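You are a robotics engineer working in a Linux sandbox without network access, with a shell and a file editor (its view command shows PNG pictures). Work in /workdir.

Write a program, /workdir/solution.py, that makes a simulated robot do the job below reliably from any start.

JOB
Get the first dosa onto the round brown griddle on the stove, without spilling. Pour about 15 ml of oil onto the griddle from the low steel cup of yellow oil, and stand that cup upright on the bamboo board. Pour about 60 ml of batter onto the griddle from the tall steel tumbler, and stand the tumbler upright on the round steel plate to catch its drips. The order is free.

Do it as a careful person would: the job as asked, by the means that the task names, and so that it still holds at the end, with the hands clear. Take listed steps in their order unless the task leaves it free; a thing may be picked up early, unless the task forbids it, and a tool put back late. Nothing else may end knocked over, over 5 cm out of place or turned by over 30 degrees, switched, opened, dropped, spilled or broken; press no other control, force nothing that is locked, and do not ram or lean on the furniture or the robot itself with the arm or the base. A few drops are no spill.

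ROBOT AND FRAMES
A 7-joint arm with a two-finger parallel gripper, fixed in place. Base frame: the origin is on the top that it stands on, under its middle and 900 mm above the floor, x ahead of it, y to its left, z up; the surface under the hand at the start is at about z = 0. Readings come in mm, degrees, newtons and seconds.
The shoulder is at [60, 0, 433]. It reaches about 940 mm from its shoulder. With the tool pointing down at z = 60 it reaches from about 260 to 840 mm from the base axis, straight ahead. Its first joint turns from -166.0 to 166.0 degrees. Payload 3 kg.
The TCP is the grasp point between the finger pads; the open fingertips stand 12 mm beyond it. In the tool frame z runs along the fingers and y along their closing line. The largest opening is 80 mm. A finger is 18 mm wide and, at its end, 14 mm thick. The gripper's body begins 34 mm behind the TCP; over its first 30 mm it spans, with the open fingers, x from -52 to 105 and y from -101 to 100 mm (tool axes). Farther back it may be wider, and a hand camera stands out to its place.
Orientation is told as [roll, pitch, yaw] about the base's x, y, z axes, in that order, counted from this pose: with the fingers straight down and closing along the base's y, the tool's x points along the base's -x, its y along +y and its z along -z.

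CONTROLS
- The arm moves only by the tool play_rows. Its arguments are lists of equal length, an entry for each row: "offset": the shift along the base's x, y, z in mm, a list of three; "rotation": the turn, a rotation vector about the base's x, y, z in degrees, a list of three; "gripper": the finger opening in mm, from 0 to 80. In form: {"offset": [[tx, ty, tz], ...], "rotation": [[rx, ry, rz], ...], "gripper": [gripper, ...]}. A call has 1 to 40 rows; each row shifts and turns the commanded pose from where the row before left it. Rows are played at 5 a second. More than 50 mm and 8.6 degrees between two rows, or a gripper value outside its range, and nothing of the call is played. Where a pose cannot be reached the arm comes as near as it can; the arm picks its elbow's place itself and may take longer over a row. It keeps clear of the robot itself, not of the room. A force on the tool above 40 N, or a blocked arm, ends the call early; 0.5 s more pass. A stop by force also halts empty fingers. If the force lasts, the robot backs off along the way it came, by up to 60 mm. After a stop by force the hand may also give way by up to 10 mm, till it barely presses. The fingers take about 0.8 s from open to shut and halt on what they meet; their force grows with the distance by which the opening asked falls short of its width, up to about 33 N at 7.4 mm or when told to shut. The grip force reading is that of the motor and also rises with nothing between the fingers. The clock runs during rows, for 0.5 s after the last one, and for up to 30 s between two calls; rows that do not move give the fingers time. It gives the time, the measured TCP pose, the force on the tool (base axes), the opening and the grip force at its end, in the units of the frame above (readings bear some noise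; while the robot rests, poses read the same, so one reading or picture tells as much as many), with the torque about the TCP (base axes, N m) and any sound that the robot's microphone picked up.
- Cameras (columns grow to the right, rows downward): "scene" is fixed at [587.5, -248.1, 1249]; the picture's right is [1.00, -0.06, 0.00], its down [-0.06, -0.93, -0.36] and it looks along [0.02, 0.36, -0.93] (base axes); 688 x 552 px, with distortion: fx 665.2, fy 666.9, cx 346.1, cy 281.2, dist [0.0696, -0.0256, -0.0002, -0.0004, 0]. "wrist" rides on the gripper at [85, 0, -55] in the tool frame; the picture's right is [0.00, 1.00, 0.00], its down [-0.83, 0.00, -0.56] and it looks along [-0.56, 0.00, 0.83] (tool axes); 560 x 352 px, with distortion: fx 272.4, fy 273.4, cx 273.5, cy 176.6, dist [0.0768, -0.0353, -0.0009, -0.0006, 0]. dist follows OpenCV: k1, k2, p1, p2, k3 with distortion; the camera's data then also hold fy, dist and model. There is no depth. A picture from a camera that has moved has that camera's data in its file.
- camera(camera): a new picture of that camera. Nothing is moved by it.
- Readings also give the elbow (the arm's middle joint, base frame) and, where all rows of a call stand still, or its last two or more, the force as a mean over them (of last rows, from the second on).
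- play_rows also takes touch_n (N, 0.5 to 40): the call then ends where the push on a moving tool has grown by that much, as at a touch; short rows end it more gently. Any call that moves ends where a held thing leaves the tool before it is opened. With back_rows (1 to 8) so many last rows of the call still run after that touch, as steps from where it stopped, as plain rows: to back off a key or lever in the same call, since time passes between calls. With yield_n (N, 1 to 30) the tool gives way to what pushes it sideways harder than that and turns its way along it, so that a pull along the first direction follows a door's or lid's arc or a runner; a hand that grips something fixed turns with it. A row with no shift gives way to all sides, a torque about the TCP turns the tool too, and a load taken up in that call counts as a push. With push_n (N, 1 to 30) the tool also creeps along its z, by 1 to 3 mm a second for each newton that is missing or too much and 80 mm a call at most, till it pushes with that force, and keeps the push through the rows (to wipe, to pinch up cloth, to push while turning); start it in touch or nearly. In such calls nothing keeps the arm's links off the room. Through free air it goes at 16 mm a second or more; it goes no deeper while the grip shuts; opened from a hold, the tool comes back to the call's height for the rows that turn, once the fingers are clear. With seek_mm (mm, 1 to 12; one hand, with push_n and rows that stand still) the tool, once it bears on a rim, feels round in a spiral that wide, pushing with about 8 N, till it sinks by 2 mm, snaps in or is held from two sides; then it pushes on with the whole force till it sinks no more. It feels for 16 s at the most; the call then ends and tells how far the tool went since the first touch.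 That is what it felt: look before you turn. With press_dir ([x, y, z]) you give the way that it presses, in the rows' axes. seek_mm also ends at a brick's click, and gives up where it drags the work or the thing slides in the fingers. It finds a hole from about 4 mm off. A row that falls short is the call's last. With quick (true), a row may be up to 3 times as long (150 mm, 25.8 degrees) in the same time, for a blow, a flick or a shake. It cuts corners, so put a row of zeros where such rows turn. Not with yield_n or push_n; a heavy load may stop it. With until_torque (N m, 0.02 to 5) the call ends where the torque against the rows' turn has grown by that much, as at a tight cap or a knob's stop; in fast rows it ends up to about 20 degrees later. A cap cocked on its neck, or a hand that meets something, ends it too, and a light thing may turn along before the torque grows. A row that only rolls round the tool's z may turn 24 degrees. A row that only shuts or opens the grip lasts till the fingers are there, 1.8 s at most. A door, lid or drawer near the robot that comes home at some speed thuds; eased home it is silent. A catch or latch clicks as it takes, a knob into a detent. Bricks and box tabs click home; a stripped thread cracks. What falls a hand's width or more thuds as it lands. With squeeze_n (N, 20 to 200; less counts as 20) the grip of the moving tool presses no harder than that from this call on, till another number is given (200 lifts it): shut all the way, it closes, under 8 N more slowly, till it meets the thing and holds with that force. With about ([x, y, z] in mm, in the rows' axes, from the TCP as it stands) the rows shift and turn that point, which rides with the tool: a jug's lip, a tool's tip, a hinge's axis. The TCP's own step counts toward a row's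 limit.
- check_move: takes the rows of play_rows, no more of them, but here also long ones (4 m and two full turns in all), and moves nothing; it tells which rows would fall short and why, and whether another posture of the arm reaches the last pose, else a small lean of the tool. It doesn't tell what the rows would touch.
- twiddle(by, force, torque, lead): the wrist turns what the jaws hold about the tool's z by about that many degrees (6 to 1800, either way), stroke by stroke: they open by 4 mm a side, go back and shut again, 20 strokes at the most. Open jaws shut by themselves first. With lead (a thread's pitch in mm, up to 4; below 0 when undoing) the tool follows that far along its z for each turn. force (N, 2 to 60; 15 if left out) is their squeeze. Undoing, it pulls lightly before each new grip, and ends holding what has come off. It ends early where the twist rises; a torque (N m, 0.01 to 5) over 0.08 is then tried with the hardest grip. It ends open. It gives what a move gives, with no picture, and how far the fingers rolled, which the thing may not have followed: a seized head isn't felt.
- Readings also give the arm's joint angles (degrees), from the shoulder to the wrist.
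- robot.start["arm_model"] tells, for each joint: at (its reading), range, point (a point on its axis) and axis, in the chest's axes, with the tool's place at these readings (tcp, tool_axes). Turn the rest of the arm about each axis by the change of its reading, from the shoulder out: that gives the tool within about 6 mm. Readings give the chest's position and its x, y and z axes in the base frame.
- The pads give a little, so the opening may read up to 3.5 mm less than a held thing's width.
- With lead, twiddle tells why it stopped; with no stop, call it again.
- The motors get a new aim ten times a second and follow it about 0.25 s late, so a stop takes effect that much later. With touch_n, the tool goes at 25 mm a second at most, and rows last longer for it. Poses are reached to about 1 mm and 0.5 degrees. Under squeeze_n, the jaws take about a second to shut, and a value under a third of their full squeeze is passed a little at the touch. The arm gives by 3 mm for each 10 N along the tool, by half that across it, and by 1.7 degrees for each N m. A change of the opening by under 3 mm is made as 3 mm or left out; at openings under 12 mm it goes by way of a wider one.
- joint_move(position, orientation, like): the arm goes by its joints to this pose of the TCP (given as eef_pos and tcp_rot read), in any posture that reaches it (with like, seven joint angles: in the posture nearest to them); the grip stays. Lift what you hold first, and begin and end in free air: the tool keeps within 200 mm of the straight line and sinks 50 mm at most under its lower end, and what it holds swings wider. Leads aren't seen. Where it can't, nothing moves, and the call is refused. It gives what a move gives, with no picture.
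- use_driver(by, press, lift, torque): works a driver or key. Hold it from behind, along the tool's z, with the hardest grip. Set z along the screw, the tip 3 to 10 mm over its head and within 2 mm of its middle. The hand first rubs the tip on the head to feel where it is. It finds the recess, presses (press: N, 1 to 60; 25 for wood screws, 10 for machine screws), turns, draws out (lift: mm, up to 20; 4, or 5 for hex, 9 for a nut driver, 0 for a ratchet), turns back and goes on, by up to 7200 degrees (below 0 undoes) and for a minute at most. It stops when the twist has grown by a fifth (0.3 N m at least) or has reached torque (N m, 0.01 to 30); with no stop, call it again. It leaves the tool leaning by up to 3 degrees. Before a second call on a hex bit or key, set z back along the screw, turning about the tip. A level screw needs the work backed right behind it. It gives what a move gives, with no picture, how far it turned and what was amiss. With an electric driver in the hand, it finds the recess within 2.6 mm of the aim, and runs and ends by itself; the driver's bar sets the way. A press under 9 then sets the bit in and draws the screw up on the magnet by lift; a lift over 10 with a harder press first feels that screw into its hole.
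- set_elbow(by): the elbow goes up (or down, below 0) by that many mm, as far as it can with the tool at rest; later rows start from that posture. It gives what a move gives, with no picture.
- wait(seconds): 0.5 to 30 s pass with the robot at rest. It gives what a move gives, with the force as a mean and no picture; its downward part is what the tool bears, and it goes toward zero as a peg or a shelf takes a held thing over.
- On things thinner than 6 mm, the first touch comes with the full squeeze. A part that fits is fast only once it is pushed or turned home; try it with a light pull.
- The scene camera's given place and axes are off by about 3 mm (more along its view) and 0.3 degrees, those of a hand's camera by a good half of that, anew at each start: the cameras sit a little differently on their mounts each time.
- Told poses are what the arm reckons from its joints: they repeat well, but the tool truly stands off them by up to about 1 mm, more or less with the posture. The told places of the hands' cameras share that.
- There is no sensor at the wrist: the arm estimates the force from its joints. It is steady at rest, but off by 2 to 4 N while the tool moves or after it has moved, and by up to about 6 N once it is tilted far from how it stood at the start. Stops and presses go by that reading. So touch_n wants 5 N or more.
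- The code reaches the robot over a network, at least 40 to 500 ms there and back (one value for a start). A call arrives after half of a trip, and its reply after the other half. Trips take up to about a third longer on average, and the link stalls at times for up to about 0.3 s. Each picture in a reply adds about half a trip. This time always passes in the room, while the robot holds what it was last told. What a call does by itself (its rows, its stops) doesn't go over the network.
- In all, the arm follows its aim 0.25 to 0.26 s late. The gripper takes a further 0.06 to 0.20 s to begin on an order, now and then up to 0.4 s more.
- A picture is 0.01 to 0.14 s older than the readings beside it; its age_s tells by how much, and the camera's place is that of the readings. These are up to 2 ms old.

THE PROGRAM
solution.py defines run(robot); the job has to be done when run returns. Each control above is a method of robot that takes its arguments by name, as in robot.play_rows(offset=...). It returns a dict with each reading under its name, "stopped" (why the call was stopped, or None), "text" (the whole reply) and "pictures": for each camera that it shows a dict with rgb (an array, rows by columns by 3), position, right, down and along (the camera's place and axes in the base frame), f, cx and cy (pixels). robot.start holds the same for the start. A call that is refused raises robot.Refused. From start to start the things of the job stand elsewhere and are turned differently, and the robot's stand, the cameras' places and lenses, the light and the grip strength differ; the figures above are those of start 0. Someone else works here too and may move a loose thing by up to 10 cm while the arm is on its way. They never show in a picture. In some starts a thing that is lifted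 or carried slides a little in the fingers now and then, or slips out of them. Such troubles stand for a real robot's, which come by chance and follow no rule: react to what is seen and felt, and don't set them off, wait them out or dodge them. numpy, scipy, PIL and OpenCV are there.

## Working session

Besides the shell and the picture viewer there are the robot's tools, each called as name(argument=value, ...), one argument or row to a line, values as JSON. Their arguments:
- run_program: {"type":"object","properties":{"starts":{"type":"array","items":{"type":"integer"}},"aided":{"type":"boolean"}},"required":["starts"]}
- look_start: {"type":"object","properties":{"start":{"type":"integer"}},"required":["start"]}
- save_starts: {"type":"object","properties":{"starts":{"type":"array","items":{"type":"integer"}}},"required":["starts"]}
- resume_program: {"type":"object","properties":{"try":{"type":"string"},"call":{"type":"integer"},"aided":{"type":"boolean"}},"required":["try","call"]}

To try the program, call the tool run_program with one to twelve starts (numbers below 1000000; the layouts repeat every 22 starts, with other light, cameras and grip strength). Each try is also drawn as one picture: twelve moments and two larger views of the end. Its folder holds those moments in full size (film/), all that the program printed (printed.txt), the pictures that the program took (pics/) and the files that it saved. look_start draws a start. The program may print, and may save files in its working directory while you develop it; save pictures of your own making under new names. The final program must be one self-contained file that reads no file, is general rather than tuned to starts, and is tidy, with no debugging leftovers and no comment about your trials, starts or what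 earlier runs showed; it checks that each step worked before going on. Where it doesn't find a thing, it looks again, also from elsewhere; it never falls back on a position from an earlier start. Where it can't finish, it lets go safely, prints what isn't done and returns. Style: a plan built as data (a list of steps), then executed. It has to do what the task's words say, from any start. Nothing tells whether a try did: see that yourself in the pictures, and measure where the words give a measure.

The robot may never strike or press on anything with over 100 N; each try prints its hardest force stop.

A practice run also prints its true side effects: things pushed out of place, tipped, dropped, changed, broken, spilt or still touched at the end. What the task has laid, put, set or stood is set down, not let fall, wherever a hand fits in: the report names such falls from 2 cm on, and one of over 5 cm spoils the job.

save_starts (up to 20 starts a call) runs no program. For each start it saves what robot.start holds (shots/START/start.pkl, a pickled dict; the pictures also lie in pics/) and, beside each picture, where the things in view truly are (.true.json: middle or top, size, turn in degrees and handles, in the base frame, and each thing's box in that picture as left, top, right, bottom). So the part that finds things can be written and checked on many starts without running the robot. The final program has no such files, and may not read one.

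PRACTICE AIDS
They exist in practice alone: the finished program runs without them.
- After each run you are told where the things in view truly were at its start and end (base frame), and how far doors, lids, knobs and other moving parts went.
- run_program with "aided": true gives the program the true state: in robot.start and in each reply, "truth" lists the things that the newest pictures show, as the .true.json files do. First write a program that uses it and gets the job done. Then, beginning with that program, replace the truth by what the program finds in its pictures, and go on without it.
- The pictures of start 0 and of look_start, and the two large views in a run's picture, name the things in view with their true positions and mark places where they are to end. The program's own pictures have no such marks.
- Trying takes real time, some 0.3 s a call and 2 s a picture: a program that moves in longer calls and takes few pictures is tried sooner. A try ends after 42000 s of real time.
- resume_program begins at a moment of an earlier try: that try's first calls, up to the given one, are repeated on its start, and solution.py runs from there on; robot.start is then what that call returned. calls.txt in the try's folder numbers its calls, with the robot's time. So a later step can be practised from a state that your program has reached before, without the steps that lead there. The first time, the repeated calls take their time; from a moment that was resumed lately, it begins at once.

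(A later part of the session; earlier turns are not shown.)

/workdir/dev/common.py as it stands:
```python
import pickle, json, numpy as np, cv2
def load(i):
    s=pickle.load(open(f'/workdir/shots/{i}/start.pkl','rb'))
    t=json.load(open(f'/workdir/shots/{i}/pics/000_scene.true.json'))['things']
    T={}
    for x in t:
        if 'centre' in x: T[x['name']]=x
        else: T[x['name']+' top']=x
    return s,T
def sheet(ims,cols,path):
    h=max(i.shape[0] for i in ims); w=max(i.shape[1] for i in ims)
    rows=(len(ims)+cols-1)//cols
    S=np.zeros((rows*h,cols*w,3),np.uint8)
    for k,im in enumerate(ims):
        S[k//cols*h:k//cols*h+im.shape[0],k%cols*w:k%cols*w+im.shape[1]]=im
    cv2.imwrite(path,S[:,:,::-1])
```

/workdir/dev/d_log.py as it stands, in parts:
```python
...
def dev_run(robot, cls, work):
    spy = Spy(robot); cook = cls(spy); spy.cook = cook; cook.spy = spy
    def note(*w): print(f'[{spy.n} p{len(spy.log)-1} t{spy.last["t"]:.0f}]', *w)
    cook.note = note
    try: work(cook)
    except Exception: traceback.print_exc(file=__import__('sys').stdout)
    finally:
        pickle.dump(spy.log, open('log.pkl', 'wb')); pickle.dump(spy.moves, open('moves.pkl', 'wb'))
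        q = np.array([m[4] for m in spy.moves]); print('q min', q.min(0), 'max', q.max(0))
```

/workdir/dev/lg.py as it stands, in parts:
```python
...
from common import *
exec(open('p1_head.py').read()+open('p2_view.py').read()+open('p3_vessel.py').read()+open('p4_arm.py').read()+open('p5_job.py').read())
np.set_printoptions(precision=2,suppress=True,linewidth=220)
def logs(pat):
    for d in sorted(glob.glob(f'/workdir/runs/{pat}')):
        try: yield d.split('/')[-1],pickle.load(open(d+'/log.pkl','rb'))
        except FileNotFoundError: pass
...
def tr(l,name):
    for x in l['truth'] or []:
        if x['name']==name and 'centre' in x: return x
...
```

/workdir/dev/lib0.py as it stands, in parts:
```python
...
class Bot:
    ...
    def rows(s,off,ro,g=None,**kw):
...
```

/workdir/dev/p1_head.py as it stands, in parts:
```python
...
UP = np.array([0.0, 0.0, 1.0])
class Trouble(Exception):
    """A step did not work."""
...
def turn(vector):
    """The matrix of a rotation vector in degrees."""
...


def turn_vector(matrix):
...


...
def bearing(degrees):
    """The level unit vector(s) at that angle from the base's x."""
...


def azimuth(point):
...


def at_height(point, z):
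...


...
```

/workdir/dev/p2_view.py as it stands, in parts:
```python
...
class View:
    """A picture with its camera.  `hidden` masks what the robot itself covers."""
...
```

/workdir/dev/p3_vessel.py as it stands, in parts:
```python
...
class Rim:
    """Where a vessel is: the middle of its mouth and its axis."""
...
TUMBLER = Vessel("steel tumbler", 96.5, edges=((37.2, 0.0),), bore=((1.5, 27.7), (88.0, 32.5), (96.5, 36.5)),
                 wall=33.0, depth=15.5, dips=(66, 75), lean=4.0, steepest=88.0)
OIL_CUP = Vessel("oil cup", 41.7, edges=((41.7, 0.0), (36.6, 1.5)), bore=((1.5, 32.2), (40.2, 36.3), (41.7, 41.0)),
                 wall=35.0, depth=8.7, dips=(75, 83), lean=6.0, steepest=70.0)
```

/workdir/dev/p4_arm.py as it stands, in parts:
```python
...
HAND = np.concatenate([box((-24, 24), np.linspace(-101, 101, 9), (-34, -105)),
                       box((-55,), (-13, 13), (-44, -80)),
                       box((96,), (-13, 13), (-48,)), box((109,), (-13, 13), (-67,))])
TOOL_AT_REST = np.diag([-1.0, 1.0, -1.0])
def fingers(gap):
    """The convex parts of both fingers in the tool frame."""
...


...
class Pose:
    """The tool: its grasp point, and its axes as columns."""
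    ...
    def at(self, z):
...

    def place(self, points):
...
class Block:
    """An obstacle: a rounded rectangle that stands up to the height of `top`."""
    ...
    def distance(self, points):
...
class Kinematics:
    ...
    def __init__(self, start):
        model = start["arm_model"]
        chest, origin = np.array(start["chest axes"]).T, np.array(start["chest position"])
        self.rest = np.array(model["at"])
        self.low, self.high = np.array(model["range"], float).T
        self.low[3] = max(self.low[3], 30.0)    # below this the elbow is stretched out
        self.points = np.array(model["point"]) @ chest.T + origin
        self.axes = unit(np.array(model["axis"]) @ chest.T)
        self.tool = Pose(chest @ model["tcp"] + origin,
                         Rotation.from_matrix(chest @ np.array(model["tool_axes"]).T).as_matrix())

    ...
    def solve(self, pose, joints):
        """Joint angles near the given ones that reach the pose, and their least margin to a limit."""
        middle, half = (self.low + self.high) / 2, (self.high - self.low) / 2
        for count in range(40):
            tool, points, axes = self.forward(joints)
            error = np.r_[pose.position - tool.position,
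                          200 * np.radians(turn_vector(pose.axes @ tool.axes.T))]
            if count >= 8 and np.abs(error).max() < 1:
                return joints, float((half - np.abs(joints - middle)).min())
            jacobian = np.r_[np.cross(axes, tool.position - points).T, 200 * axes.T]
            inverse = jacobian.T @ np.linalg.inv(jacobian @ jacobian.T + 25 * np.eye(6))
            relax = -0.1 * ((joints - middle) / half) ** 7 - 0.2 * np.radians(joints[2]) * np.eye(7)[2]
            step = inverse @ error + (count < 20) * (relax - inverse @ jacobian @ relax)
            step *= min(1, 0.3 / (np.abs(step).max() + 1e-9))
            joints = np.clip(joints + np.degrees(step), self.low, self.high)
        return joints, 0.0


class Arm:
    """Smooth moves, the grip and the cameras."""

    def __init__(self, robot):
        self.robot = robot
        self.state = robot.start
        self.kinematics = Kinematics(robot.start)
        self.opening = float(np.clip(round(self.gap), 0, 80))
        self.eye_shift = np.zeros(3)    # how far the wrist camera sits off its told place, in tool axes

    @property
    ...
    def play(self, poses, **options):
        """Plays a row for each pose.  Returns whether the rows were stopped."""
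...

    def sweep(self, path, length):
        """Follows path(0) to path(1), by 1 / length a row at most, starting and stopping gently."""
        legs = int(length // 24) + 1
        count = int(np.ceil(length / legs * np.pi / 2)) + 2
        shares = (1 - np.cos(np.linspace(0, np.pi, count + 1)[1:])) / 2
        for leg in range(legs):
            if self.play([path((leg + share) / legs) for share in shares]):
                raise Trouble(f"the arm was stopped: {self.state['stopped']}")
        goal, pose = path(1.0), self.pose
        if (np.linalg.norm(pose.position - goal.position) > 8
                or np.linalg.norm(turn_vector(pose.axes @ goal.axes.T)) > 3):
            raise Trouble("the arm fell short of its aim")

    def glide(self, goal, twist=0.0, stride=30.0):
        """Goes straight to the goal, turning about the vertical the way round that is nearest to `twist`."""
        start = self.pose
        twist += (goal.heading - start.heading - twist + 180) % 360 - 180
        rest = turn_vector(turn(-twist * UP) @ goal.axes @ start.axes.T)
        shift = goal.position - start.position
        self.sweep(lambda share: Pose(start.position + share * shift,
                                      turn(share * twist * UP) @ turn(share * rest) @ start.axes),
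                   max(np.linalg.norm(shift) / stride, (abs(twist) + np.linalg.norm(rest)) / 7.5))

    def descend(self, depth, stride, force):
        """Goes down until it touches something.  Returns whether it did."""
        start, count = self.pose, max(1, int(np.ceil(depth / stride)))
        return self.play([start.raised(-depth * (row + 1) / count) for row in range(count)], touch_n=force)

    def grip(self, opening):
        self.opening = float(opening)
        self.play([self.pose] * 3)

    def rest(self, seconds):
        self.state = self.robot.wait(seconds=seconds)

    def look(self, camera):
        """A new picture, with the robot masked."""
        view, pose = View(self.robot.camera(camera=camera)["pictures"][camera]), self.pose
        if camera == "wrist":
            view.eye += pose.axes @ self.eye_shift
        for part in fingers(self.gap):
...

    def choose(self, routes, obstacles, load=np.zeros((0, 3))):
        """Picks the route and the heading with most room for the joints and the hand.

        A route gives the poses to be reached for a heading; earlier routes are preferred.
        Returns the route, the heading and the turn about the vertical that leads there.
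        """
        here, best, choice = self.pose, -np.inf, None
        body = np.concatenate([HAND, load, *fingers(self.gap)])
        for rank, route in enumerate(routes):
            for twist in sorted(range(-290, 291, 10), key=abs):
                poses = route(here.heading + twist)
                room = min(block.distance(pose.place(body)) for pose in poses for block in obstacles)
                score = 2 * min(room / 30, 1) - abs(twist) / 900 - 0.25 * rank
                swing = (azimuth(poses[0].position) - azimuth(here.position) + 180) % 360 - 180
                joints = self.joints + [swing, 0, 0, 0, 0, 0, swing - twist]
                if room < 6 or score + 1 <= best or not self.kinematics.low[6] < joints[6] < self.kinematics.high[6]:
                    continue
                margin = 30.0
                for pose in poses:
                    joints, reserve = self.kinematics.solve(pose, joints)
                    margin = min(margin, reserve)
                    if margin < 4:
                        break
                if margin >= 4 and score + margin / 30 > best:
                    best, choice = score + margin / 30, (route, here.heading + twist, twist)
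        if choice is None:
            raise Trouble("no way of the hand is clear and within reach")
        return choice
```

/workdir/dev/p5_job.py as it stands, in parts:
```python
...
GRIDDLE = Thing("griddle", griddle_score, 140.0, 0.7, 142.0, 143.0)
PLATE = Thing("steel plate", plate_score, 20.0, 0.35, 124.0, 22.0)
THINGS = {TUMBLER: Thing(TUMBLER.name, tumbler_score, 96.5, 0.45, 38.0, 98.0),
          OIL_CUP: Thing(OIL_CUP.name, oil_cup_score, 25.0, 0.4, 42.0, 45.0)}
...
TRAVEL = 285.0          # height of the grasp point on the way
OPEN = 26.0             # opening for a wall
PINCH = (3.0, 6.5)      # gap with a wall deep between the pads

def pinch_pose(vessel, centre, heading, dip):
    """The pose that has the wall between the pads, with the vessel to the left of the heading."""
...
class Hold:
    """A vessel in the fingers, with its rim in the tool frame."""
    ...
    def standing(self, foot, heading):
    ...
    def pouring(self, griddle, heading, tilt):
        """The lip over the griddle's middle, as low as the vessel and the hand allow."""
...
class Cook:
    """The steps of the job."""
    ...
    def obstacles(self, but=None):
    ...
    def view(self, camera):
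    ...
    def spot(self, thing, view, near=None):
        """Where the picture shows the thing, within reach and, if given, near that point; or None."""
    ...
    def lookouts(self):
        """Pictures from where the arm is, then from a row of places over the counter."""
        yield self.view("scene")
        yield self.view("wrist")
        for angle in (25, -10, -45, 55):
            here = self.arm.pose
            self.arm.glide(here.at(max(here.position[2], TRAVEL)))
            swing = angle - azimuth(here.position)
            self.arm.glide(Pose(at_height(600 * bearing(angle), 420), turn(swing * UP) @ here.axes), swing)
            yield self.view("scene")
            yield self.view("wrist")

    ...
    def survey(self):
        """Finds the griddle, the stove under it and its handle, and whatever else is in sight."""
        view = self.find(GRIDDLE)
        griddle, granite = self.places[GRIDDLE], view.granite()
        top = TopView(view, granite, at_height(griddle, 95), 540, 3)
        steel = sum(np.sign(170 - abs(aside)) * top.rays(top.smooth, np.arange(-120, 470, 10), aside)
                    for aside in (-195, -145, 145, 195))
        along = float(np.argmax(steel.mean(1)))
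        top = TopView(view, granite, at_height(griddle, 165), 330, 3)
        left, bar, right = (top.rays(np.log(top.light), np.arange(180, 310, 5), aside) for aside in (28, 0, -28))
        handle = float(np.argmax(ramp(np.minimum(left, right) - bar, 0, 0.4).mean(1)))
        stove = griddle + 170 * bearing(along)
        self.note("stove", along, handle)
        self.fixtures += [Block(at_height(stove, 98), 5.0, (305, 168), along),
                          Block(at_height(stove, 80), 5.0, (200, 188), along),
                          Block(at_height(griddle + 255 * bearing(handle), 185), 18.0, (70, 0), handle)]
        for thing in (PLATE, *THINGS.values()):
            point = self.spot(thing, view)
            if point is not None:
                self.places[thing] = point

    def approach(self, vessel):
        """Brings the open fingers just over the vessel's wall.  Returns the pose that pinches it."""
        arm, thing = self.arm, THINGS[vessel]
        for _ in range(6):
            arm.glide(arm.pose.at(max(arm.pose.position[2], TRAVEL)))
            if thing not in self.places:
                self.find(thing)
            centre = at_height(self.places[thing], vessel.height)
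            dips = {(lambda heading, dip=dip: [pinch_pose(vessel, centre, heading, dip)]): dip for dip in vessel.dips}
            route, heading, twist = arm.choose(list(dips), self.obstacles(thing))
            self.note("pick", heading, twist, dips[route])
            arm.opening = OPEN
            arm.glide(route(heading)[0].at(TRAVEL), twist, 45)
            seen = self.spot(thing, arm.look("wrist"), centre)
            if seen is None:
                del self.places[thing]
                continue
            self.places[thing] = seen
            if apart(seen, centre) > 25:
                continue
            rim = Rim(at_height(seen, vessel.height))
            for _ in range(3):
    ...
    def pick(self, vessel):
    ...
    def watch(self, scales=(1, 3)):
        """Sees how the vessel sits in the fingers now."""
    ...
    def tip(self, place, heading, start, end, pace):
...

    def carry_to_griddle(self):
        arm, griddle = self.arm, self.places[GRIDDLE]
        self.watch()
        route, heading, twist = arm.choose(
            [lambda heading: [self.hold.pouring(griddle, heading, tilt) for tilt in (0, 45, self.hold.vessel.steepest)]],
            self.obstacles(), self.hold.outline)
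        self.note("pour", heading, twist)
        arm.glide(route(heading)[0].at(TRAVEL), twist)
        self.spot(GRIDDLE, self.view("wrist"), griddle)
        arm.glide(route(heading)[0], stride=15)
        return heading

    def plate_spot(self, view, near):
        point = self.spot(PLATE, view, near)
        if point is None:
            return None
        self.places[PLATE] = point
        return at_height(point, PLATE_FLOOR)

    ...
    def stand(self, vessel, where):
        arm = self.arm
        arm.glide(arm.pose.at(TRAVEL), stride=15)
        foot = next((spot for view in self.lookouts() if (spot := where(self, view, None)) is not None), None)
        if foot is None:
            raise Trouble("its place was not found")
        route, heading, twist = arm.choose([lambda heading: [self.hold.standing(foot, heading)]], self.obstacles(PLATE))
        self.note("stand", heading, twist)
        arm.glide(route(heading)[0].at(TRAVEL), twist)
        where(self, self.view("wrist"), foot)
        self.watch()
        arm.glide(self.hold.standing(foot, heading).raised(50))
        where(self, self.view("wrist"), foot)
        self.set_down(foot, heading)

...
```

View /workdir/viz/a.png

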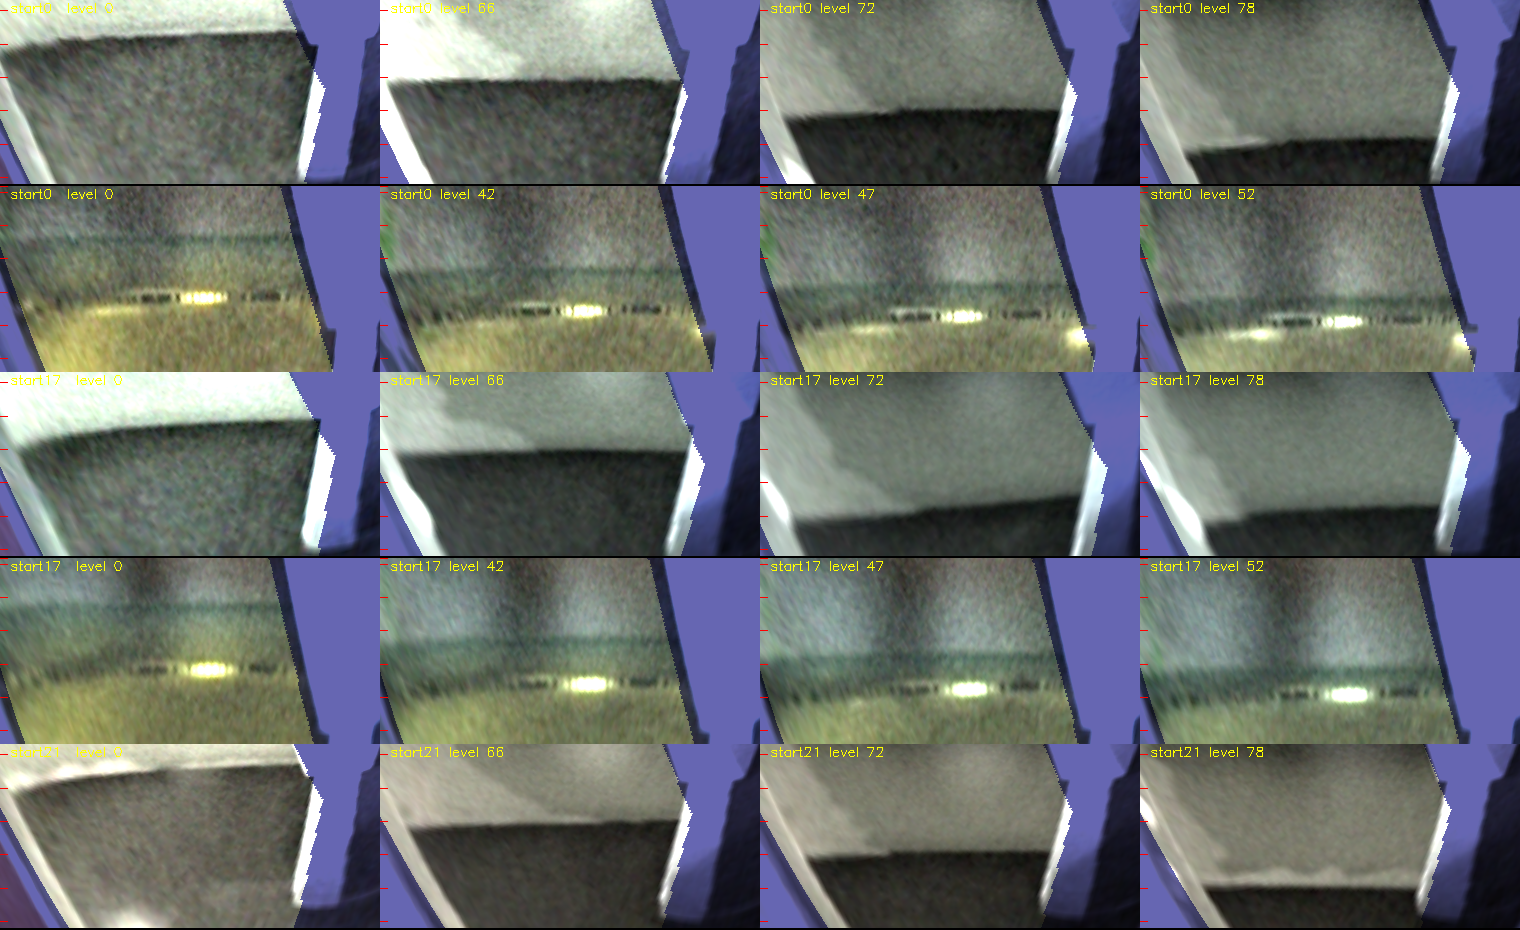

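```bash
cd /workdir/dev; python3 - <<'E'
s=open('p4_arm.py').read()
a=s.index('    def sweep(self'); b=s.index('    def descend')
s=s[:a]+'''    def sweep(self, path, length):
        """Follows path(0) to path(1), by 1 / length a row at most, starting and stopping gently."""
        legs = int(length // 24) + 1
        count = int(np.ceil(length / legs * np.pi / 2)) + 2
        shares = (1 - np.cos(np.linspace(0, np.pi, count + 1)[1:])) / 2
        for leg in range(legs):
            poses = [path((leg + share) / legs) for share in shares]
            if self.play(poses):
                raise Trouble(f"the arm was stopped: {self.state['stopped']}")
            if (np.linalg.norm(self.pose.position - poses[-1].position) > 8
                    or np.linalg.norm(turn_vector(self.pose.axes @ poses[-1].axes.T)) > 3):
                raise Trouble("the arm fell short of its aim")

    def way(self, goal, twist=0.0, bow=0.0, stride=30.0):
        """A path to the goal and its length in rows.

        It turns about the vertical the way round that is nearest to `twist`, and bows toward the base by `bow`.
        """
        start = self.pose
        twist += (goal.heading - start.heading - twist + 180) % 360 - 180
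        rest = turn_vector(turn(-twist * UP) @ goal.axes @ start.axes.T)
        shift = goal.position - start.position
        inward = -bow * bearing(azimuth(start.position + shift / 2))

        def path(share):
            return Pose(start.position + share * shift + np.sin(np.pi * share) * inward,
                        turn(share * twist * UP) @ turn(share * rest) @ start.axes)
        return path, max((np.linalg.norm(shift) + 2 * abs(bow)) / stride, (abs(twist) + np.linalg.norm(rest)) / 7.5)

    def glide(self, goal, stride=30.0):
        self.sweep(*self.way(goal, stride=stride))

    def travel(self, goal, twist, stride=30.0):
        """A long move, bowed where the straight way would take the joints near their limits."""
        def merit(bow):
            path, _ = self.way(goal, twist, bow)
            margin = self.kinematics.margin([path(share) for share in np.linspace(0.1, 0.9, 9)], self.joints)
            return min(margin, 20) - abs(bow) / 40
        self.sweep(*self.way(goal, twist, max((0, 80, 160, 240, -80), key=merit), stride))

'''+s[b:]
s=s.replace("max(self.low[3], 30.0)","max(self.low[3], 34.0)")
s=s.replace('''        return joints, 0.0

''','''        return joints, 0.0

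    def margin(self, poses, joints):
        """The least margin to a joint's limit while going through these poses."""
        least = np.inf
        for pose in poses:
            joints, margin = self.solve(pose, joints)
            least = min(least, margin)
            if least <= 0:
                break
        return least

''')
a=s.index('    def choose(self')
s=s[:a]+'''    def choose(self, routes, obstacles, load=(), wrist=None):
        """Picks the route and the heading with most room for the hand and the joints.

        A route gives the poses to be reached for a heading.  Earlier routes are preferred, and so is a last
        joint near `wrist` (else near where it is).  Returns the route's number, the heading and the turn to it.
        """
        here, best, choice = self.pose, -np.inf, None
        wrist = self.joints[6] if wrist is None else wrist
        body = np.concatenate([HAND, *load, *fingers(self.gap)])
        for number, route in enumerate(routes):
            for twist in sorted(range(-320, 321, 5), key=lambda twist: abs(self.joints[6] - twist - wrist)):
                poses = route(here.heading + twist)
                swing = (azimuth(poses[0].position) - azimuth(here.position) + 180) % 360 - 180
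                joints = self.joints + [swing, 0, 0, 0, 0, 0, swing - twist]
                room = min(block.distance(pose.place(body)) for pose in poses for block in obstacles)
                score = 2 * min(room / 30, 1) - abs(joints[6] - wrist) / 400 - 0.3 * number
                if room < 5 or score + 1 <= best or not self.kinematics.low[6] < joints[6] < self.kinematics.high[6]:
                    continue
                margin = min(self.kinematics.margin(poses, joints), 25)
                if margin >= 3 and score + margin / 25 > best:
                    best, choice = score + margin / 25, (number, here.heading + twist, twist)
                    self.last_choice = (room, margin)
        if choice is None:
            raise Trouble("no way of the hand is clear and within reach")
        return choice
'''
open('p4_arm.py','w').write(s)
s=open('p3_vessel.py').read()
s=s.replace("dips=(75, 83)","dips=(75, 66, 83)").replace("depth=8.7","depth=8.5").replace("steepest=88.0","steepest=84.0").replace("steepest=70.0","steepest=60.0")
open('p3_vessel.py','w').write(s)
s=open('p5_job.py').read()
s=s.replace("""                          Block(at_height(stove, 80), 5.0, (200, 188), along),
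""","""                          *(Block(at_height(stove + knob * bearing(along), 80), 5.0, (20, 186), along)
                            for knob in (-110, 110)),
""").replace("(305, 168)","(302, 166)").replace("at_height(stove, 98)","at_height(stove, 97)")
s=s.replace("""            dips = {(lambda heading, dip=dip: [pinch_pose(vessel, centre, heading, dip)]): dip for dip in vessel.dips}
            route, heading, twist = arm.choose(list(dips), self.obstacles(thing))
            self.note("pick", heading, twist, dips[route])
            arm.opening = OPEN
            arm.glide(route(heading)[0].at(TRAVEL), twist, 45)
""","""            routes = [lambda heading, dip=dip: [pose := pinch_pose(vessel, centre, heading, dip), pose.at(TRAVEL)]
                      for dip in vessel.dips]
            arm.opening = OPEN
            number, heading, twist = arm.choose(routes, self.obstacles(thing), wrist=POURING_WRIST)
            dip = vessel.dips[number]
            self.note("pick", round(heading), twist, dip, np.array(arm.last_choice))
            arm.travel(routes[number](heading)[1], twist, 45)
""").replace("dips[route]","dip")
s=s.replace("PINCH = (","POURING_WRIST = -80.0   # angle of the last joint from which the hand can tip far\nPINCH = (")
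s=s.replace("self.arm.glide(Pose(at_height(600 * bearing(angle), 420), turn(swing * UP) @ here.axes), swing)","self.arm.travel(Pose(at_height(600 * bearing(angle), 420), turn(swing * UP) @ here.axes), swing)")
a=s.index('    def carry_to_griddle'); b=s.index('    def plate_spot')
s=s[:a]+'''    def carry_to_griddle(self, griddle):
        arm = self.arm
        self.watch()

        def route(heading):
            poses = [self.hold.pouring(griddle, heading, tilt) for tilt in (0, 15, 45, self.hold.vessel.steepest)]
            return [poses[0].at(TRAVEL), *poses]
        _, heading, twist = arm.choose([route], self.obstacles(GRIDDLE), [self.hold.outline])
        self.note("pour", round(heading), twist, np.array(arm.last_choice))
        arm.travel(route(heading)[0], twist)
        self.spot(GRIDDLE, self.view("wrist"), griddle)
        arm.glide(route(heading)[1], stride=15)
        return heading

'''+s[b:]
s=s.replace("""        route, heading, twist = arm.choose([lambda heading: [self.hold.standing(foot, heading)]], self.obstacles(PLATE))
        self.note("stand", heading, twist)
        arm.glide(route(heading)[0].at(TRAVEL), twist)
""","""        _, heading, twist = arm.choose([lambda heading: [pose := self.hold.standing(foot, heading), pose.at(TRAVEL)]],
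                                       self.obstacles(PLATE))
        self.note("stand", round(heading), twist, np.array(arm.last_choice))
        arm.travel(self.hold.standing(foot, heading).at(TRAVEL), twist)
""")
open('p5_job.py','w').write(s)
s=open('d_log.py').read()
s=s.replace("""    def note(*w): print(f'[{spy.n} p{len(spy.log)-1} t{spy.last["t"]:.0f}]', *w)""","""    out = open('notes.txt', 'w')
    def note(*w): print(f'[{spy.n} p{len(spy.log)-1} t{spy.last["t"]:.0f}]', *w, file=out, flush=True)""")
s=s.replace("except Exception: traceback.print_exc(file=__import__('sys').stdout)","except Exception as e: traceback.print_exc(file=out); print('EXC', repr(e))")
s=s.replace("print('q min', q.min(0), 'max', q.max(0))","note('q min', q.min(0), 'max', q.max(0))")
open('d_log.py','w').write(s)
E
cat > k1.py <<'E'
from lg import *
import time
class Fake:
    def __init__(s,start): s.start=start
class SimArm(Arm):
    def sweep(s,path,length):
        q=s.joints; ms=[]
        for f in np.linspace(0,1,13)[1:]:
            q,m=s.kinematics.solve(path(f),q); ms.append(m)
        p=path(1.); s.worst=min(ms); s.bow=np.linalg.norm(path(.5).position-(path(0).position+p.position)/2)
        s.state={'eef_pos':p.position,'tcp_rot':Rotation.from_matrix(p.axes@TOOL_AT_REST).as_euler('xyz',degrees=True),'joint angles':q,'finger_gap':5.}
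for i in range(22):
    s,T=load(i); c=Cook(Fake(s)); c.arm=arm=SimArm(Fake(s)); c.find=lambda th:(c.places.__setitem__(th,c.spot(th,View(s['pictures']['scene']))),View(s['pictures']['scene']))[1]; c.survey()
    c.places[PLATE]=np.array(T['steel plate top']['top']); line=f'{i:2d}'; t0=time.time(); g=c.places[GRIDDLE]
    for V in(TUMBLER,OIL_CUP): c.places[THINGS[V]]=np.array(T[V.name]['centre'])
    for V in(TUMBLER,OIL_CUP):
      try:
        cen=at_height(T[V.name]['centre'],V.height); arm.state=dict(arm.state,finger_gap=26.)
        routes=[lambda h,d=d:[p:=pinch_pose(V,cen,h,d),p.at(TRAVEL)] for d in V.dips]
        n,h,tw=arm.choose(routes,c.obstacles(THINGS[V]),wrist=POURING_WRIST); arm.travel(routes[n](h)[1],tw)
        f=lambda:f"({arm.last_choice[0]:3.0f} {arm.last_choice[1]:2.0f} {arm.worst:2.0f} b{arm.bow:<3.0f})"
        line+=f' | {V.dips[n]} rel{(h-azimuth(cen))%360-360:4.0f} {f()}'
        c.hold=Hold(V,routes[n](h)[0].inward(Rim(cen))); del c.places[THINGS[V]]
        route=lambda h:[(ps:=[c.hold.pouring(g,h,t) for t in(0,15,45,V.steepest)])[0].at(TRAVEL),*ps]
        _,h,tw=arm.choose([route],c.obstacles(GRIDDLE),[c.hold.outline]); arm.travel(route(h)[0],tw); line+=f' {tw:4d} {f()}'
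        foot=at_height(c.places[PLATE],4) if V is TUMBLER else at_height(480*bearing(36-(45 if i==17 else 0)),18)
        _,h,tw=arm.choose([lambda h:[p:=c.hold.standing(foot,h),p.at(TRAVEL)]],c.obstacles(PLATE)); arm.travel(c.hold.standing(foot,h).at(TRAVEL),tw); line+=f' {tw:4d} {f()}'
        c.places[THINGS[V]]=foot
      except Trouble as e: line+=' '+str(e)
    print(line,round(time.time()-t0,1))
E
python3 k1.py
```

```text
 0 | 66 rel -95 ( 56 25 30 b0  )   20 ( 60 18 17 b0  ) -135 (134 13 13 b0  ) | 75 rel-100 (123 25 18 b0  )   35 ( 60 25 25 b0  )  -20 (205 25 25 b0  ) 2.0
 1 | 66 rel -97 ( 47 25 33 b0  )   30 ( 60 17 17 b0  ) -130 (191 23 23 b0  ) | 75 rel -92 (131 25 29 b0  )   30 ( 60 25 30 b0  )  -25 (173 25 25 b0  ) 2.2
 2 | 66 rel -98 ( 73 25 20 b0  )   35 ( 60 23 23 b0  ) -135 (148 16 16 b0  ) | 75 rel-103 ( 48 25 22 b0  )   30 ( 60 25 29 b0  )  -20 (198 25 25 b0  ) 1.7
 3 | 66 rel -96 ( 76 25 39 b0  )   25 ( 60 19 19 b0  ) -130 (191 23 23 b0  ) | 75 rel-104 (169 25 29 b0  )   40 ( 60 25 26 b0  )  -20 (173 25 25 b0  ) 1.9
 4 | 66 rel -94 ( 49 25 26 b0  )   20 ( 60 17 17 b0  ) -130 (190 23 23 b0  ) | 75 rel-103 ( 62 25 29 b0  )   35 ( 60 25 30 b0  )  -25 (173 25 25 b0  ) 1.9
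 5 | 66 rel -96 ( 77 25 28 b0  )   35 ( 60 19 19 b0  ) -130 (120 23 23 b0  ) | 75 rel-101 ( 32 25 26 b0  )   25 ( 60 25 26 b0  )  -20 (173 25 25 b0  ) 1.8
 6 | 66 rel -94 ( 67 25 21 b80 )   25 ( 60 22 22 b0  ) -130 (190 23 23 b0  ) | 75 rel -79 ( 51 25 30 b0  )   15 ( 60 25 38 b0  )  -30 (173 25 25 b0  ) 1.7
 7 | 66 rel -95 ( 85 25 44 b0  )   25 ( 60 21 21 b0  ) -130 (190 23 23 b0  ) | 75 rel -67 ( 80 21 30 b0  )    5 ( 60 25 37 b0  )  -30 (173 25 25 b0  ) 1.8
 8 | 66 rel -94 ( 38 25 33 b0  )   20 ( 60 21 21 b0  ) -130 (190 23 23 b0  ) | 75 rel -56 (104 17 30 b0  )   -5 ( 60 25 37 b0  )  -30 (173 25 25 b0  ) 2.1
 9 | 66 rel -93 ( 72 25 26 b0  )   25 ( 60 16 16 b0  ) -130 (190 23 23 b0  ) | 75 rel-105 (109 25 28 b0  )   40 ( 60 25 29 b0  )  -25 (173 25 25 b0  ) 2.0Traceback (most recent call last):
  File "/workdir/dev/k1.py", line 14, in <module>
    c.places[PLATE]=np.array(T['steel plate top']['top']); line=f'{i:2d}'; t0=time.time(); g=c.places[GRIDDLE]
                             ~^^^^^^^^^^^^^^^^^^^
KeyError: 'steel plate top'
```

```bash
cd /workdir/dev; sed -i "s/np.array(T\['steel plate top'\]\['top'\])/np.array((T.get('steel plate top') or {}).get('top') or T['steel plate']['centre'])/; s/for i in range(22)/for i in range(10,22)/" k1.py; python3 k1.py
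cat > d1.py <<'E'
def work(c):
    c.survey()
    k = int(c.spy.start['eef_pos'][0] * 10) % 3
    for v, angles, where in ((TUMBLER, (69 + 2 * k, 76 + k), Cook.plate_spot), (OIL_CUP, (38 + 2 * k, 46 + 2 * k), Cook.board_spot)):
        c.spy.tag = v.name
        c.pick(v); g = at_height(720 * bearing(azimuth(c.places[GRIDDLE]) - 23), 0) if v is TUMBLER else at_height(660 * bearing(azimuth(c.places[GRIDDLE]) - 26), 0)
        for n, a in enumerate(angles):
            c.spy.tag = v.name
            if n: c.arm.glide(c.arm.pose.at(TRAVEL)); g = c.places[GRIDDLE]
            elif v is TUMBLER: g = at_height(560 * bearing(azimuth(c.places[GRIDDLE]) - 20), 0)
            h = c.carry_to_griddle(g)
            c.arm.rest(2); c.spy.tag = v.name + ' level pre'; c.watch()
            c.spy.tag = v.name + f' tip {a}'
            c.tip(g, h, 0, a - 15, 4); c.watch(); c.tip(g, h, a - 15, a, 1.5); c.arm.rest(4); c.watch()
            c.tip(g, h, a, 0, 4); c.arm.rest(2); c.spy.tag = v.name + f' level {a}'; c.watch()
        c.spy.tag = v.name
        c.stand(v, where)
    c.view('scene')
def run(robot): dev_run(robot, Cook, work)
E
./mk.sh p1_head.py p2_view.py p3_vessel.py p4_arm.py p5_job.py d_log.py d1.py
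```

```text
10 | 66 rel -97 ( 53 25 32 b0  )   25 ( 60 23 23 b0  ) -135 (199 25 25 b0  ) | 75 rel -81 ( 28 25 30 b0  )   15 ( 60 25 38 b0  )  -30 (203 25 25 b0  ) 1.6
11 | 66 rel-100 ( 78 25 34 b0  )   40 ( 60 18 18 b0  ) -130 (190 23 23 b0  ) | 75 rel-102 ( 73 25 29 b0  )   30 ( 60 25 26 b0  )  -20 (173 25 25 b0  ) 1.9
12 | 66 rel -88 ( 30 25 32 b0  )   10 ( 60 12 12 b0  ) -130 (190 23 23 b0  ) | 75 rel -87 ( 28 25 29 b0  )   15 ( 60 25 27 b0  )  -25 (173 25 25 b0  ) 2.0
13 | 66 rel-100 ( 98 25 37 b0  )   40 ( 60 14 14 b0  ) -140 (190 23 23 b0  ) | 75 rel-100 ( 31 25 29 b0  )   30 ( 60 25 28 b0  )  -25 (213 25 25 b0  ) 2.0
14 | 66 rel -92 ( 79 25 21 b0  )   30 ( 60 21 21 b0  ) -130 (190 23 23 b0  ) | 75 rel-104 ( 44 25 28 b0  )   30 ( 60 25 28 b0  )  -20 (173 25 25 b0  ) 1.7
15 | 66 rel-102 ( 78 25 34 b0  )   30 ( 60 20 20 b0  ) -115 (199 25 25 b0  ) | 75 rel -97 ( 83 25 30 b0  )   25 ( 60 25 27 b0  )  -20 (199 25 25 b0  ) 1.7
16 | 66 rel -99 ( 81 25 38 b0  )   25 ( 60 24 24 b0  ) -135 (126 12 12 b0  ) | 75 rel-101 ( 71 25 18 b0  )   30 ( 60 25 30 b0  )  -20 (206 25 25 b0  ) 1.7
17 | 66 rel -98 ( 69 25 26 b0  )   30 ( 60 22 25 b0  ) -145 ( 95 10 10 b80 ) | 75 rel -70 ( 42 24 17 b0  )    0 ( 60 25 35 b0  )  -40 (200 25 25 b0  ) 1.8
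18 | 66 rel -94 ( 73 25 37 b0  )   25 ( 60 21 21 b0  ) -130 (190 23 23 b0  ) | 75 rel -61 (101 21 30 b0  )    0 ( 60 25 37 b0  )  -30 (173 25 25 b0  ) 1.9
19 | 66 rel -96 ( 60 25 34 b0  )   25 ( 60 14 14 b0  ) -130 (190 23 23 b0  ) | 75 rel-100 ( 35 25 28 b0  )   30 ( 60 25 28 b0  )  -25 (173 25 25 b0  ) 1.9
20 | 66 rel -98 ( 79 25 35 b0  )   30 ( 60 12 12 b0  ) -135 (198 25 25 b0  ) | 75 rel-102 (137 25 31 b0  )   40 ( 60 25 27 b0  )  -25 (216 25 25 b0  ) 1.9
21 | 66 rel -92 (109 25 21 b0  )   30 ( 60 17 17 b0  ) -135 ( 92  6  6 b80 ) | 66 rel-303 ( 27  8 15 b80 )  230 ( 60 25 28 b160)  -10 (216 25 25 b0  ) 2.2
```

run_program(
  starts=[8,21,1,13],
  aided=true,
)

```text
start 8: the program ran to its end; ended at 224 s after 112 calls; force stops 0; side effects: spilled 36 ml or g; something was spilt; picture: runs/014_start8/film.png
truly, at the start (base frame, mm): oil cup middle [890.0, -13.0, 22.0], turned -59.0 degrees; tawa griddle middle [874.0, 277.0, 154.0], turned -38.0 degrees; bamboo board top [290.0, 280.0, 18.0], turned 0.0 degrees; steel tumbler middle [744.0, 56.0, 49.0], turned -115.0 degrees; steel plate top [380.0, -10.0, 4.0], turned 0.0 degrees; bamboo board middle [290.0, 280.0, 9.0], turned 0.0 degrees; steel ladle middle [571.0, 268.0, 16.0], turned 88.0 degrees
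truly, at the end (base frame, mm): oil cup middle [419.0, 218.0, 40.0], turned -106.0 degrees; tawa griddle middle [874.0, 277.0, 154.0], turned -38.0 degrees; bamboo board top [290.0, 280.0, 18.0], turned 0.0 degrees; steel tumbler middle [379.0, -10.0, 53.0], turned 135.0 degrees; bamboo board middle [290.0, 280.0, 9.0], turned 0.0 degrees; steel ladle middle [571.0, 268.0, 16.0], turned 88.0 degrees; steel plate middle [380.0, -10.0, 11.0], turned 0.0 degrees; red check tea towel middle [359.0, 545.0, 3.0], its own corners [[461.0, 469.0, 1.0], [462.0, 475.0, 3.0], [454.0, 473.0, 4.0], [452.0, 471.0, 7.0]], 26% lying open; money plant middle [578.0, 539.0, 113.0], turned 0.0 degrees
truly, parts that move: left stove knob turns from 0 (shut) to 165 (open) degrees: 0 at the start, 0 to 0 on the way, 0 at the end; right stove knob turns from 0 (shut) to 165 (open) degrees: 0 at the start, 0 to 0 on the way, 0 at the end

start 21: the program ran to its end; ended at 248 s after 116 calls; force stops 0; side effects: spilled 76 ml or g; something was spilt; picture: runs/014_start21/film.png
truly, at the start (base frame, mm): oil cup middle [814.0, 97.0, 22.0], turned -175.0 degrees; tawa griddle middle [874.0, 277.0, 154.0], turned -38.0 degrees; bamboo board top [290.0, 280.0, 18.0], turned 0.0 degrees; steel tumbler middle [610.0, -88.0, 49.0], turned 125.0 degrees; steel plate top [279.0, -41.0, 4.0], turned 83.0 degrees; bamboo board middle [290.0, 280.0, 9.0], turned 0.0 degrees; salt tin lid middle [130.0, 535.0, 56.0], turned 0.0 degrees; red check tea towel middle [359.0, 545.0, 3.0], its own corners [[461.0, 469.0, 1.0], [462.0, 475.0, 3.0], [454.0, 473.0, 4.0], [452.0, 471.0, 7.0]], 26% lying open
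truly, at the end (base frame, mm): oil cup middle [311.0, 339.0, 40.0], turned 160.0 degrees; tawa griddle middle [874.0, 277.0, 154.0], turned -38.0 degrees; bamboo board top [290.0, 280.0, 18.0], turned 0.0 degrees; steel tumbler middle [278.0, -37.0, 53.0], turned 21.0 degrees; steel plate top [279.0, -41.0, 4.0], turned 83.0 degrees; bamboo board middle [290.0, 280.0, 9.0], turned 0.0 degrees; salt tin lid middle [130.0, 535.0, 56.0], turned 0.0 degrees; red check tea towel middle [359.0, 545.0, 3.0], its own corners [[461.0, 469.0, 1.0], [462.0, 475.0, 3.0], [454.0, 473.0, 4.0], [452.0, 471.0, 7.0]], 26% lying open; salt tin middle [130.0, 535.0, 25.0], turned 0.0 degrees; teaspoon middle [205.0, 540.0, 7.0], turned 85.0 degrees; steel ladle middle [571.0, 268.0, 16.0], turned 88.0 degrees; dial middle [30.0, 570.0, 48.0], turned to 0.0 degrees (shut 0.0, open 355.0); flour tin lid middle [-82.0, 415.0, 106.0], turned 3.0 degrees; kitchen timer middle [30.0, 570.0, 17.0], turned 0.0 degrees; money plant middle [578.0, 539.0, 113.0], turned 0.0 degrees
truly, parts that move: left stove knob turns from 0 (shut) to 165 (open) degrees: 0 at the start, 0 to 0 on the way, 0 at the end; top right drawer unit drawer slides from 0 (shut) to 475 (open) mm: 0 at the start, 0 to 0 on the way, 0 at the end; right stove knob turns from 0 (shut) to 165 (open) degrees: 0 at the start, 0 to 0 on the way, 0 at the end; dial turns from 0 (shut) to 355 (open) degrees: 0 at the start, 0 to 0 on the way, 0 at the end

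start 1: the program ran to its end; ended at 254 s after 110 calls; force stops 0; side effects: spilled 52 ml or g; something was spilt; picture: runs/014_start1/film.png
truly, at the start (base frame, mm): oil cup middle [852.0, -69.0, 22.0], turned -39.0 degrees; tawa griddle middle [874.0, 277.0, 154.0], turned -38.0 degrees; bamboo board top [290.0, 280.0, 18.0], turned 0.0 degrees; steel tumbler middle [584.0, -33.0, 49.0], turned -47.0 degrees; steel plate top [380.0, -10.0, 4.0], turned 0.0 degrees; steel plate middle [380.0, -10.0, 11.0], turned 0.0 degrees
truly, at the end (base frame, mm): oil cup middle [449.0, 188.0, 40.0], turned -63.0 degrees; tawa griddle middle [874.0, 277.0, 154.0], turned -38.0 degrees; bamboo board top [290.0, 280.0, 18.0], turned 0.0 degrees; steel tumbler middle [393.0, -11.0, 53.0], turned -136.0 degrees; steel plate top [380.0, -10.0, 4.0], turned 0.0 degrees; bamboo board middle [290.0, 280.0, 9.0], turned 0.0 degrees; steel ladle middle [571.0, 268.0, 16.0], turned 88.0 degrees; steel plate middle [380.0, -10.0, 11.0], turned 0.0 degrees; money plant middle [578.0, 539.0, 113.0], turned 0.0 degrees; pan support middle [800.0, 335.0, 109.0], turned 0.0 degrees; red check tea towel middle [359.0, 545.0, 3.0], its own corners [[461.0, 469.0, 1.0], [462.0, 475.0, 3.0], [454.0, 473.0, 4.0], [452.0, 471.0, 7.0]], 26% lying open
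truly, parts that move: left stove knob turns from 0 (shut) to 165 (open) degrees: 0 at the start, 0 to 0 on the way, 0 at the end; right stove knob turns from 0 (shut) to 165 (open) degrees: 0 at the start, 0 to 0 on the way, 0 at the end; top right drawer unit drawer slides from 0 (shut) to 475 (open) mm: 0 at the start, 0 to 0 on the way, 0 at the end

start 13: the program ran to its end; ended at 23 s after 13 calls; force stops 0; side effects: none; picture: runs/014_start13/film.png
truly, at the start (base frame, mm): oil cup middle [842.0, 51.0, 22.0], turned 12.0 degrees; tawa griddle middle [874.0, 277.0, 154.0], turned -38.0 degrees; bamboo board top [290.0, 280.0, 18.0], turned 0.0 degrees; steel tumbler middle [674.0, -114.0, 49.0], turned 108.0 degrees; steel plate top [372.0, -61.0, 4.0], turned 90.0 degrees
truly, at the end (base frame, mm): oil cup middle [842.0, 51.0, 22.0], turned 12.0 degrees; tawa griddle middle [874.0, 277.0, 154.0], turned -38.0 degrees; bamboo board top [290.0, 280.0, 18.0], turned 0.0 degrees; steel tumbler middle [634.0, -94.0, 49.0], turned 100.0 degrees; steel plate top [372.0, -61.0, 4.0], turned 90.0 degrees; steel plate middle [372.0, -61.0, 11.0], turned 90.0 degrees; left stove knob middle [860.0, 154.0, 58.0], turned to 0.0 degrees (shut 0.0, open 165.0); top right drawer unit drawer middle [800.0, 93.0, -120.0], slid to 0.0 (shut 0.0, open 475.0); steel ladle middle [571.0, 268.0, 16.0], turned 88.0 degrees
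truly, parts that move: left stove knob turns from 0 (shut) to 165 (open) degrees: 0 at the start, 0 to 0 on the way, 0 at the end; top right drawer unit drawer slides from 0 (shut) to 475 (open) mm: 0 at the start, 0 to 0 on the way, 0 at the end; second right drawer unit drawer slides from 0 (shut) to 475 (open) mm: 0 at the start, 0 to 0 on the way, 0 at the end
EXC Trouble('the arm was stopped: stopped in row 7: the held thing left the tool; the commanded pose is now the measured one')
```

```bash
cd /workdir/dev; grep -v "^ \|^Trace" ../runs/014_start13/notes.txt; python3 - <<'E'
from lg import *
for m in pickle.load(open('../runs/014_start13/moves.pkl','rb')): print(m[:4],m[5:7])
(_,L),=logs('014_start13'); ims=[]
for l in L[1:]:
    t=tr(l,'steel tumbler'); print(t['centre'],t['tilt']); ims.append(l['pic']['rgb'])
sheet(ims,3,'../viz/a.png')
E
grep -h "board\|stood\|down\|pick\|stand\|q min\|gap" ../runs/014_start{8,21,1}/notes.txt
```

```text
[1 p0 t0] spot griddle 1.27 [804. 342. 140.]
[1 p0 t0] stove 358.0 320.0
[1 p0 t0] spot steel plate 1.22 [378. -54.  20.]
[1 p0 t0] spot steel tumbler 1.25 [ 678. -111.   96.]
[1 p0 t0] spot oil cup 1.0 [846.  57.  25.]
[2 p0 t2] pick 250 70 66 [96.39 25.  ]
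[4 p1 t8] spot steel tumbler 1.02 [ 674. -117.   96.]
[6 p2 t11] rim [ 674.1 -115.2  101. ] 0.88
[9 p2 t17] gap 5.2 [-0.64  0.08  0.  ]
[10 p3 t17] held 5.2 [  7.19 -32.54 -14.25] [ 23.14  -3.14 -52.32] 0.96 tilt 1.1
[10 p3 t17] eye [-1.83 -1.46  2.23]
[12 p4 t20] held 5.2 [  5.38 -34.02 -12.01] [ 23.09  -3.4  -52.33] 0.96 tilt 0.8
<run_path>.Trouble: the arm was stopped: stopped in row 7: the held thing left the tool; the commanded pose is now the measured one
[13 p4 t22] q min [  4.  -21.9 -11.  109.4 -31.5  33.2 -55.6] max [ 12.6  45.4   2.2 138.6   0.9  63.3  14.3]
(2, 2.2, [472.3, 110.9, 451.0], [0.0, 0.0, -0.1]) (80.0, [0.0, -0.1, 0.0])
(3, 7.6, [647.1, -100.3, 285.1], [-4.2, 23.7, 68.1]) (26.1, [-0.8, 0.1, -1.3])
(5, 11.1, [643.1, -104.9, 130.9], [-4.5, 24.2, 68.3]) (26.1, [0.7, 0.2, -0.9])
(7, 13.2, [643.5, -103.4, 117.2], [-4.5, 24.2, 67.7]) (26.1, [0.0, -0.3, 0.8])
(8, 15.6, [642.9, -103.1, 80.6], [-4.5, 24.2, 67.7]) (26.1, [1.2, -0.2, 0.5])
(9, 17.4, [643.0, -103.1, 81.0], [-4.6, 24.2, 67.7]) (5.2, [0.8, -1.1, 0.9])
(11, 19.9, [643.3, -103.5, 95.5], [-4.4, 24.2, 67.8]) (5.2, [0.2, 0.0, -3.7])
(13, 22.4, [643.7, -103.2, 155.4], [-4.6, 24.1, 67.7]) (0.0, [0.3, -0.1, 0.0])
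[674.0, -114.0, 49.0] 0
[674.0, -114.0, 49.0] 0
[672.0, -114.0, 49.0] 0
[672.0, -114.0, 63.0] 0
[2 p0 t2] pick 270 90 66 [39.87 25.  ]
[11 p3 t17] gap 5.0 [ 0.14 -0.77  0.2 ]
[46 p18 t93] stand -201 -135 [191.34  22.48]
[53 p21 t107] down True [-0.51 -0.35  0.27] [1.0, 0.3, 1.6]
[56 p22 t111] stood [-0.56 -0.67 96.99] 0.89
[58 p22 t115] pick 296 135 75 [101.67  17.13]
[65 p24 t131] gap 5.0 [ 0.28 -0.42 -0.3 ]
[100 p39 t203] board [420. 219.  18.] 91.3892772703669
[100 p39 t203] stand -116 -60 [135.  25.]
[102 p40 t209] board [298. 226.  18.] 142.23923509355637
[105 p42 t212] board [331. 211.  18.] 64.13267497929584
[107 p42 t217] down True [-0.03 -0.06 -0.83] [-0.1, -0.9, 0.6]
[110 p43 t220] stood [-0.26 -0.57 42.01] 0.91
[112 p44 t224] q min [ -28.   -15.9  -29.2   47.6  -39.     9.4 -151.2] max [ 47.7  82.   32.7 152.5  66.2  65.7  36.7]
[2 p0 t2] pick 260 80 66 [107.92  25.  ]
[9 p2 t16] gap 5.4 [ 0.84  0.43 -0.1 ]
[44 p17 t98] stand -205 -140 [95.02  6.52]
[52 p20 t118] down True [0.25 0.59 1.65] [-2.4, -0.8, -1.3]
[55 p21 t122] stood [ 0.33 -1.2  97.57] 0.91
[57 p21 t126] pick 277 120 83 [ 8.4 25. ]
[64 p23 t142] gap 4.8 [ 1.27 -0.28  1.5 ]
[99 p38 t220] board [ 99. 408.  18.] 33.0
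[100 p39 t220] board [480. 351.  18.] 39.0
[103 p40 t226] board [120. 393.  18.] 48.373546489791295
[104 p41 t226] board [312. 339.  18.] 144.0
[104 p41 t226] stand -113 -45 [214.44  24.73]
[106 p42 t232] board [286. 343.  18.] 96.0
[109 p44 t235] board [256. 313.  18.] 48.0
[111 p44 t240] down True [-0.38  1.33  0.4 ] [2.4, -0.5, 2.1]
[114 p45 t244] stood [-0.47  0.35 42.86] 0.87
[116 p46 t248] q min [ -14.6  -35.9  -41.4   58.5  -39.1   10.4 -153.6] max [ 61.8  67.6  27.  167.7  68.7  72.3  52.1]
[2 p0 t2] pick 255 75 66 [39.33 25.  ]
[9 p2 t17] gap 5.3 [-0.   -0.53  1.4 ]
[44 p17 t104] stand -192 -125 [197.38  25.  ]
[51 p20 t121] down True [ 0.76 -0.1   1.6 ] [-0.6, -0.9, 1.7]
[54 p21 t125] stood [ 1.03 -0.23 98.16] 0.7
[56 p21 t130] pick 279 110 75 [143.93  24.84]
[63 p23 t146] gap 4.8 [-0.49 -0.45  1.  ]
[98 p38 t230] board [450. 189.  18.] 69.0
[98 p38 t230] stand -112 -50 [102.84  25.  ]
[100 p39 t236] board [367. 226.  18.] 159.0
[103 p41 t240] board [352. 199.  18.] 72.0
[105 p41 t246] down True [ 0.82 -0.28  0.69] [1.2, -0.8, 1.6]
[108 p42 t250] stood [ 0.25 -0.63 43.01] 0.9
[110 p43 t254] q min [ -44.7  -19.6   -8.5   51.9  -54.4   13.2 -145.9] max [ 31.3  73.8  45.8 151.   70.3  74.5  12.9]
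```

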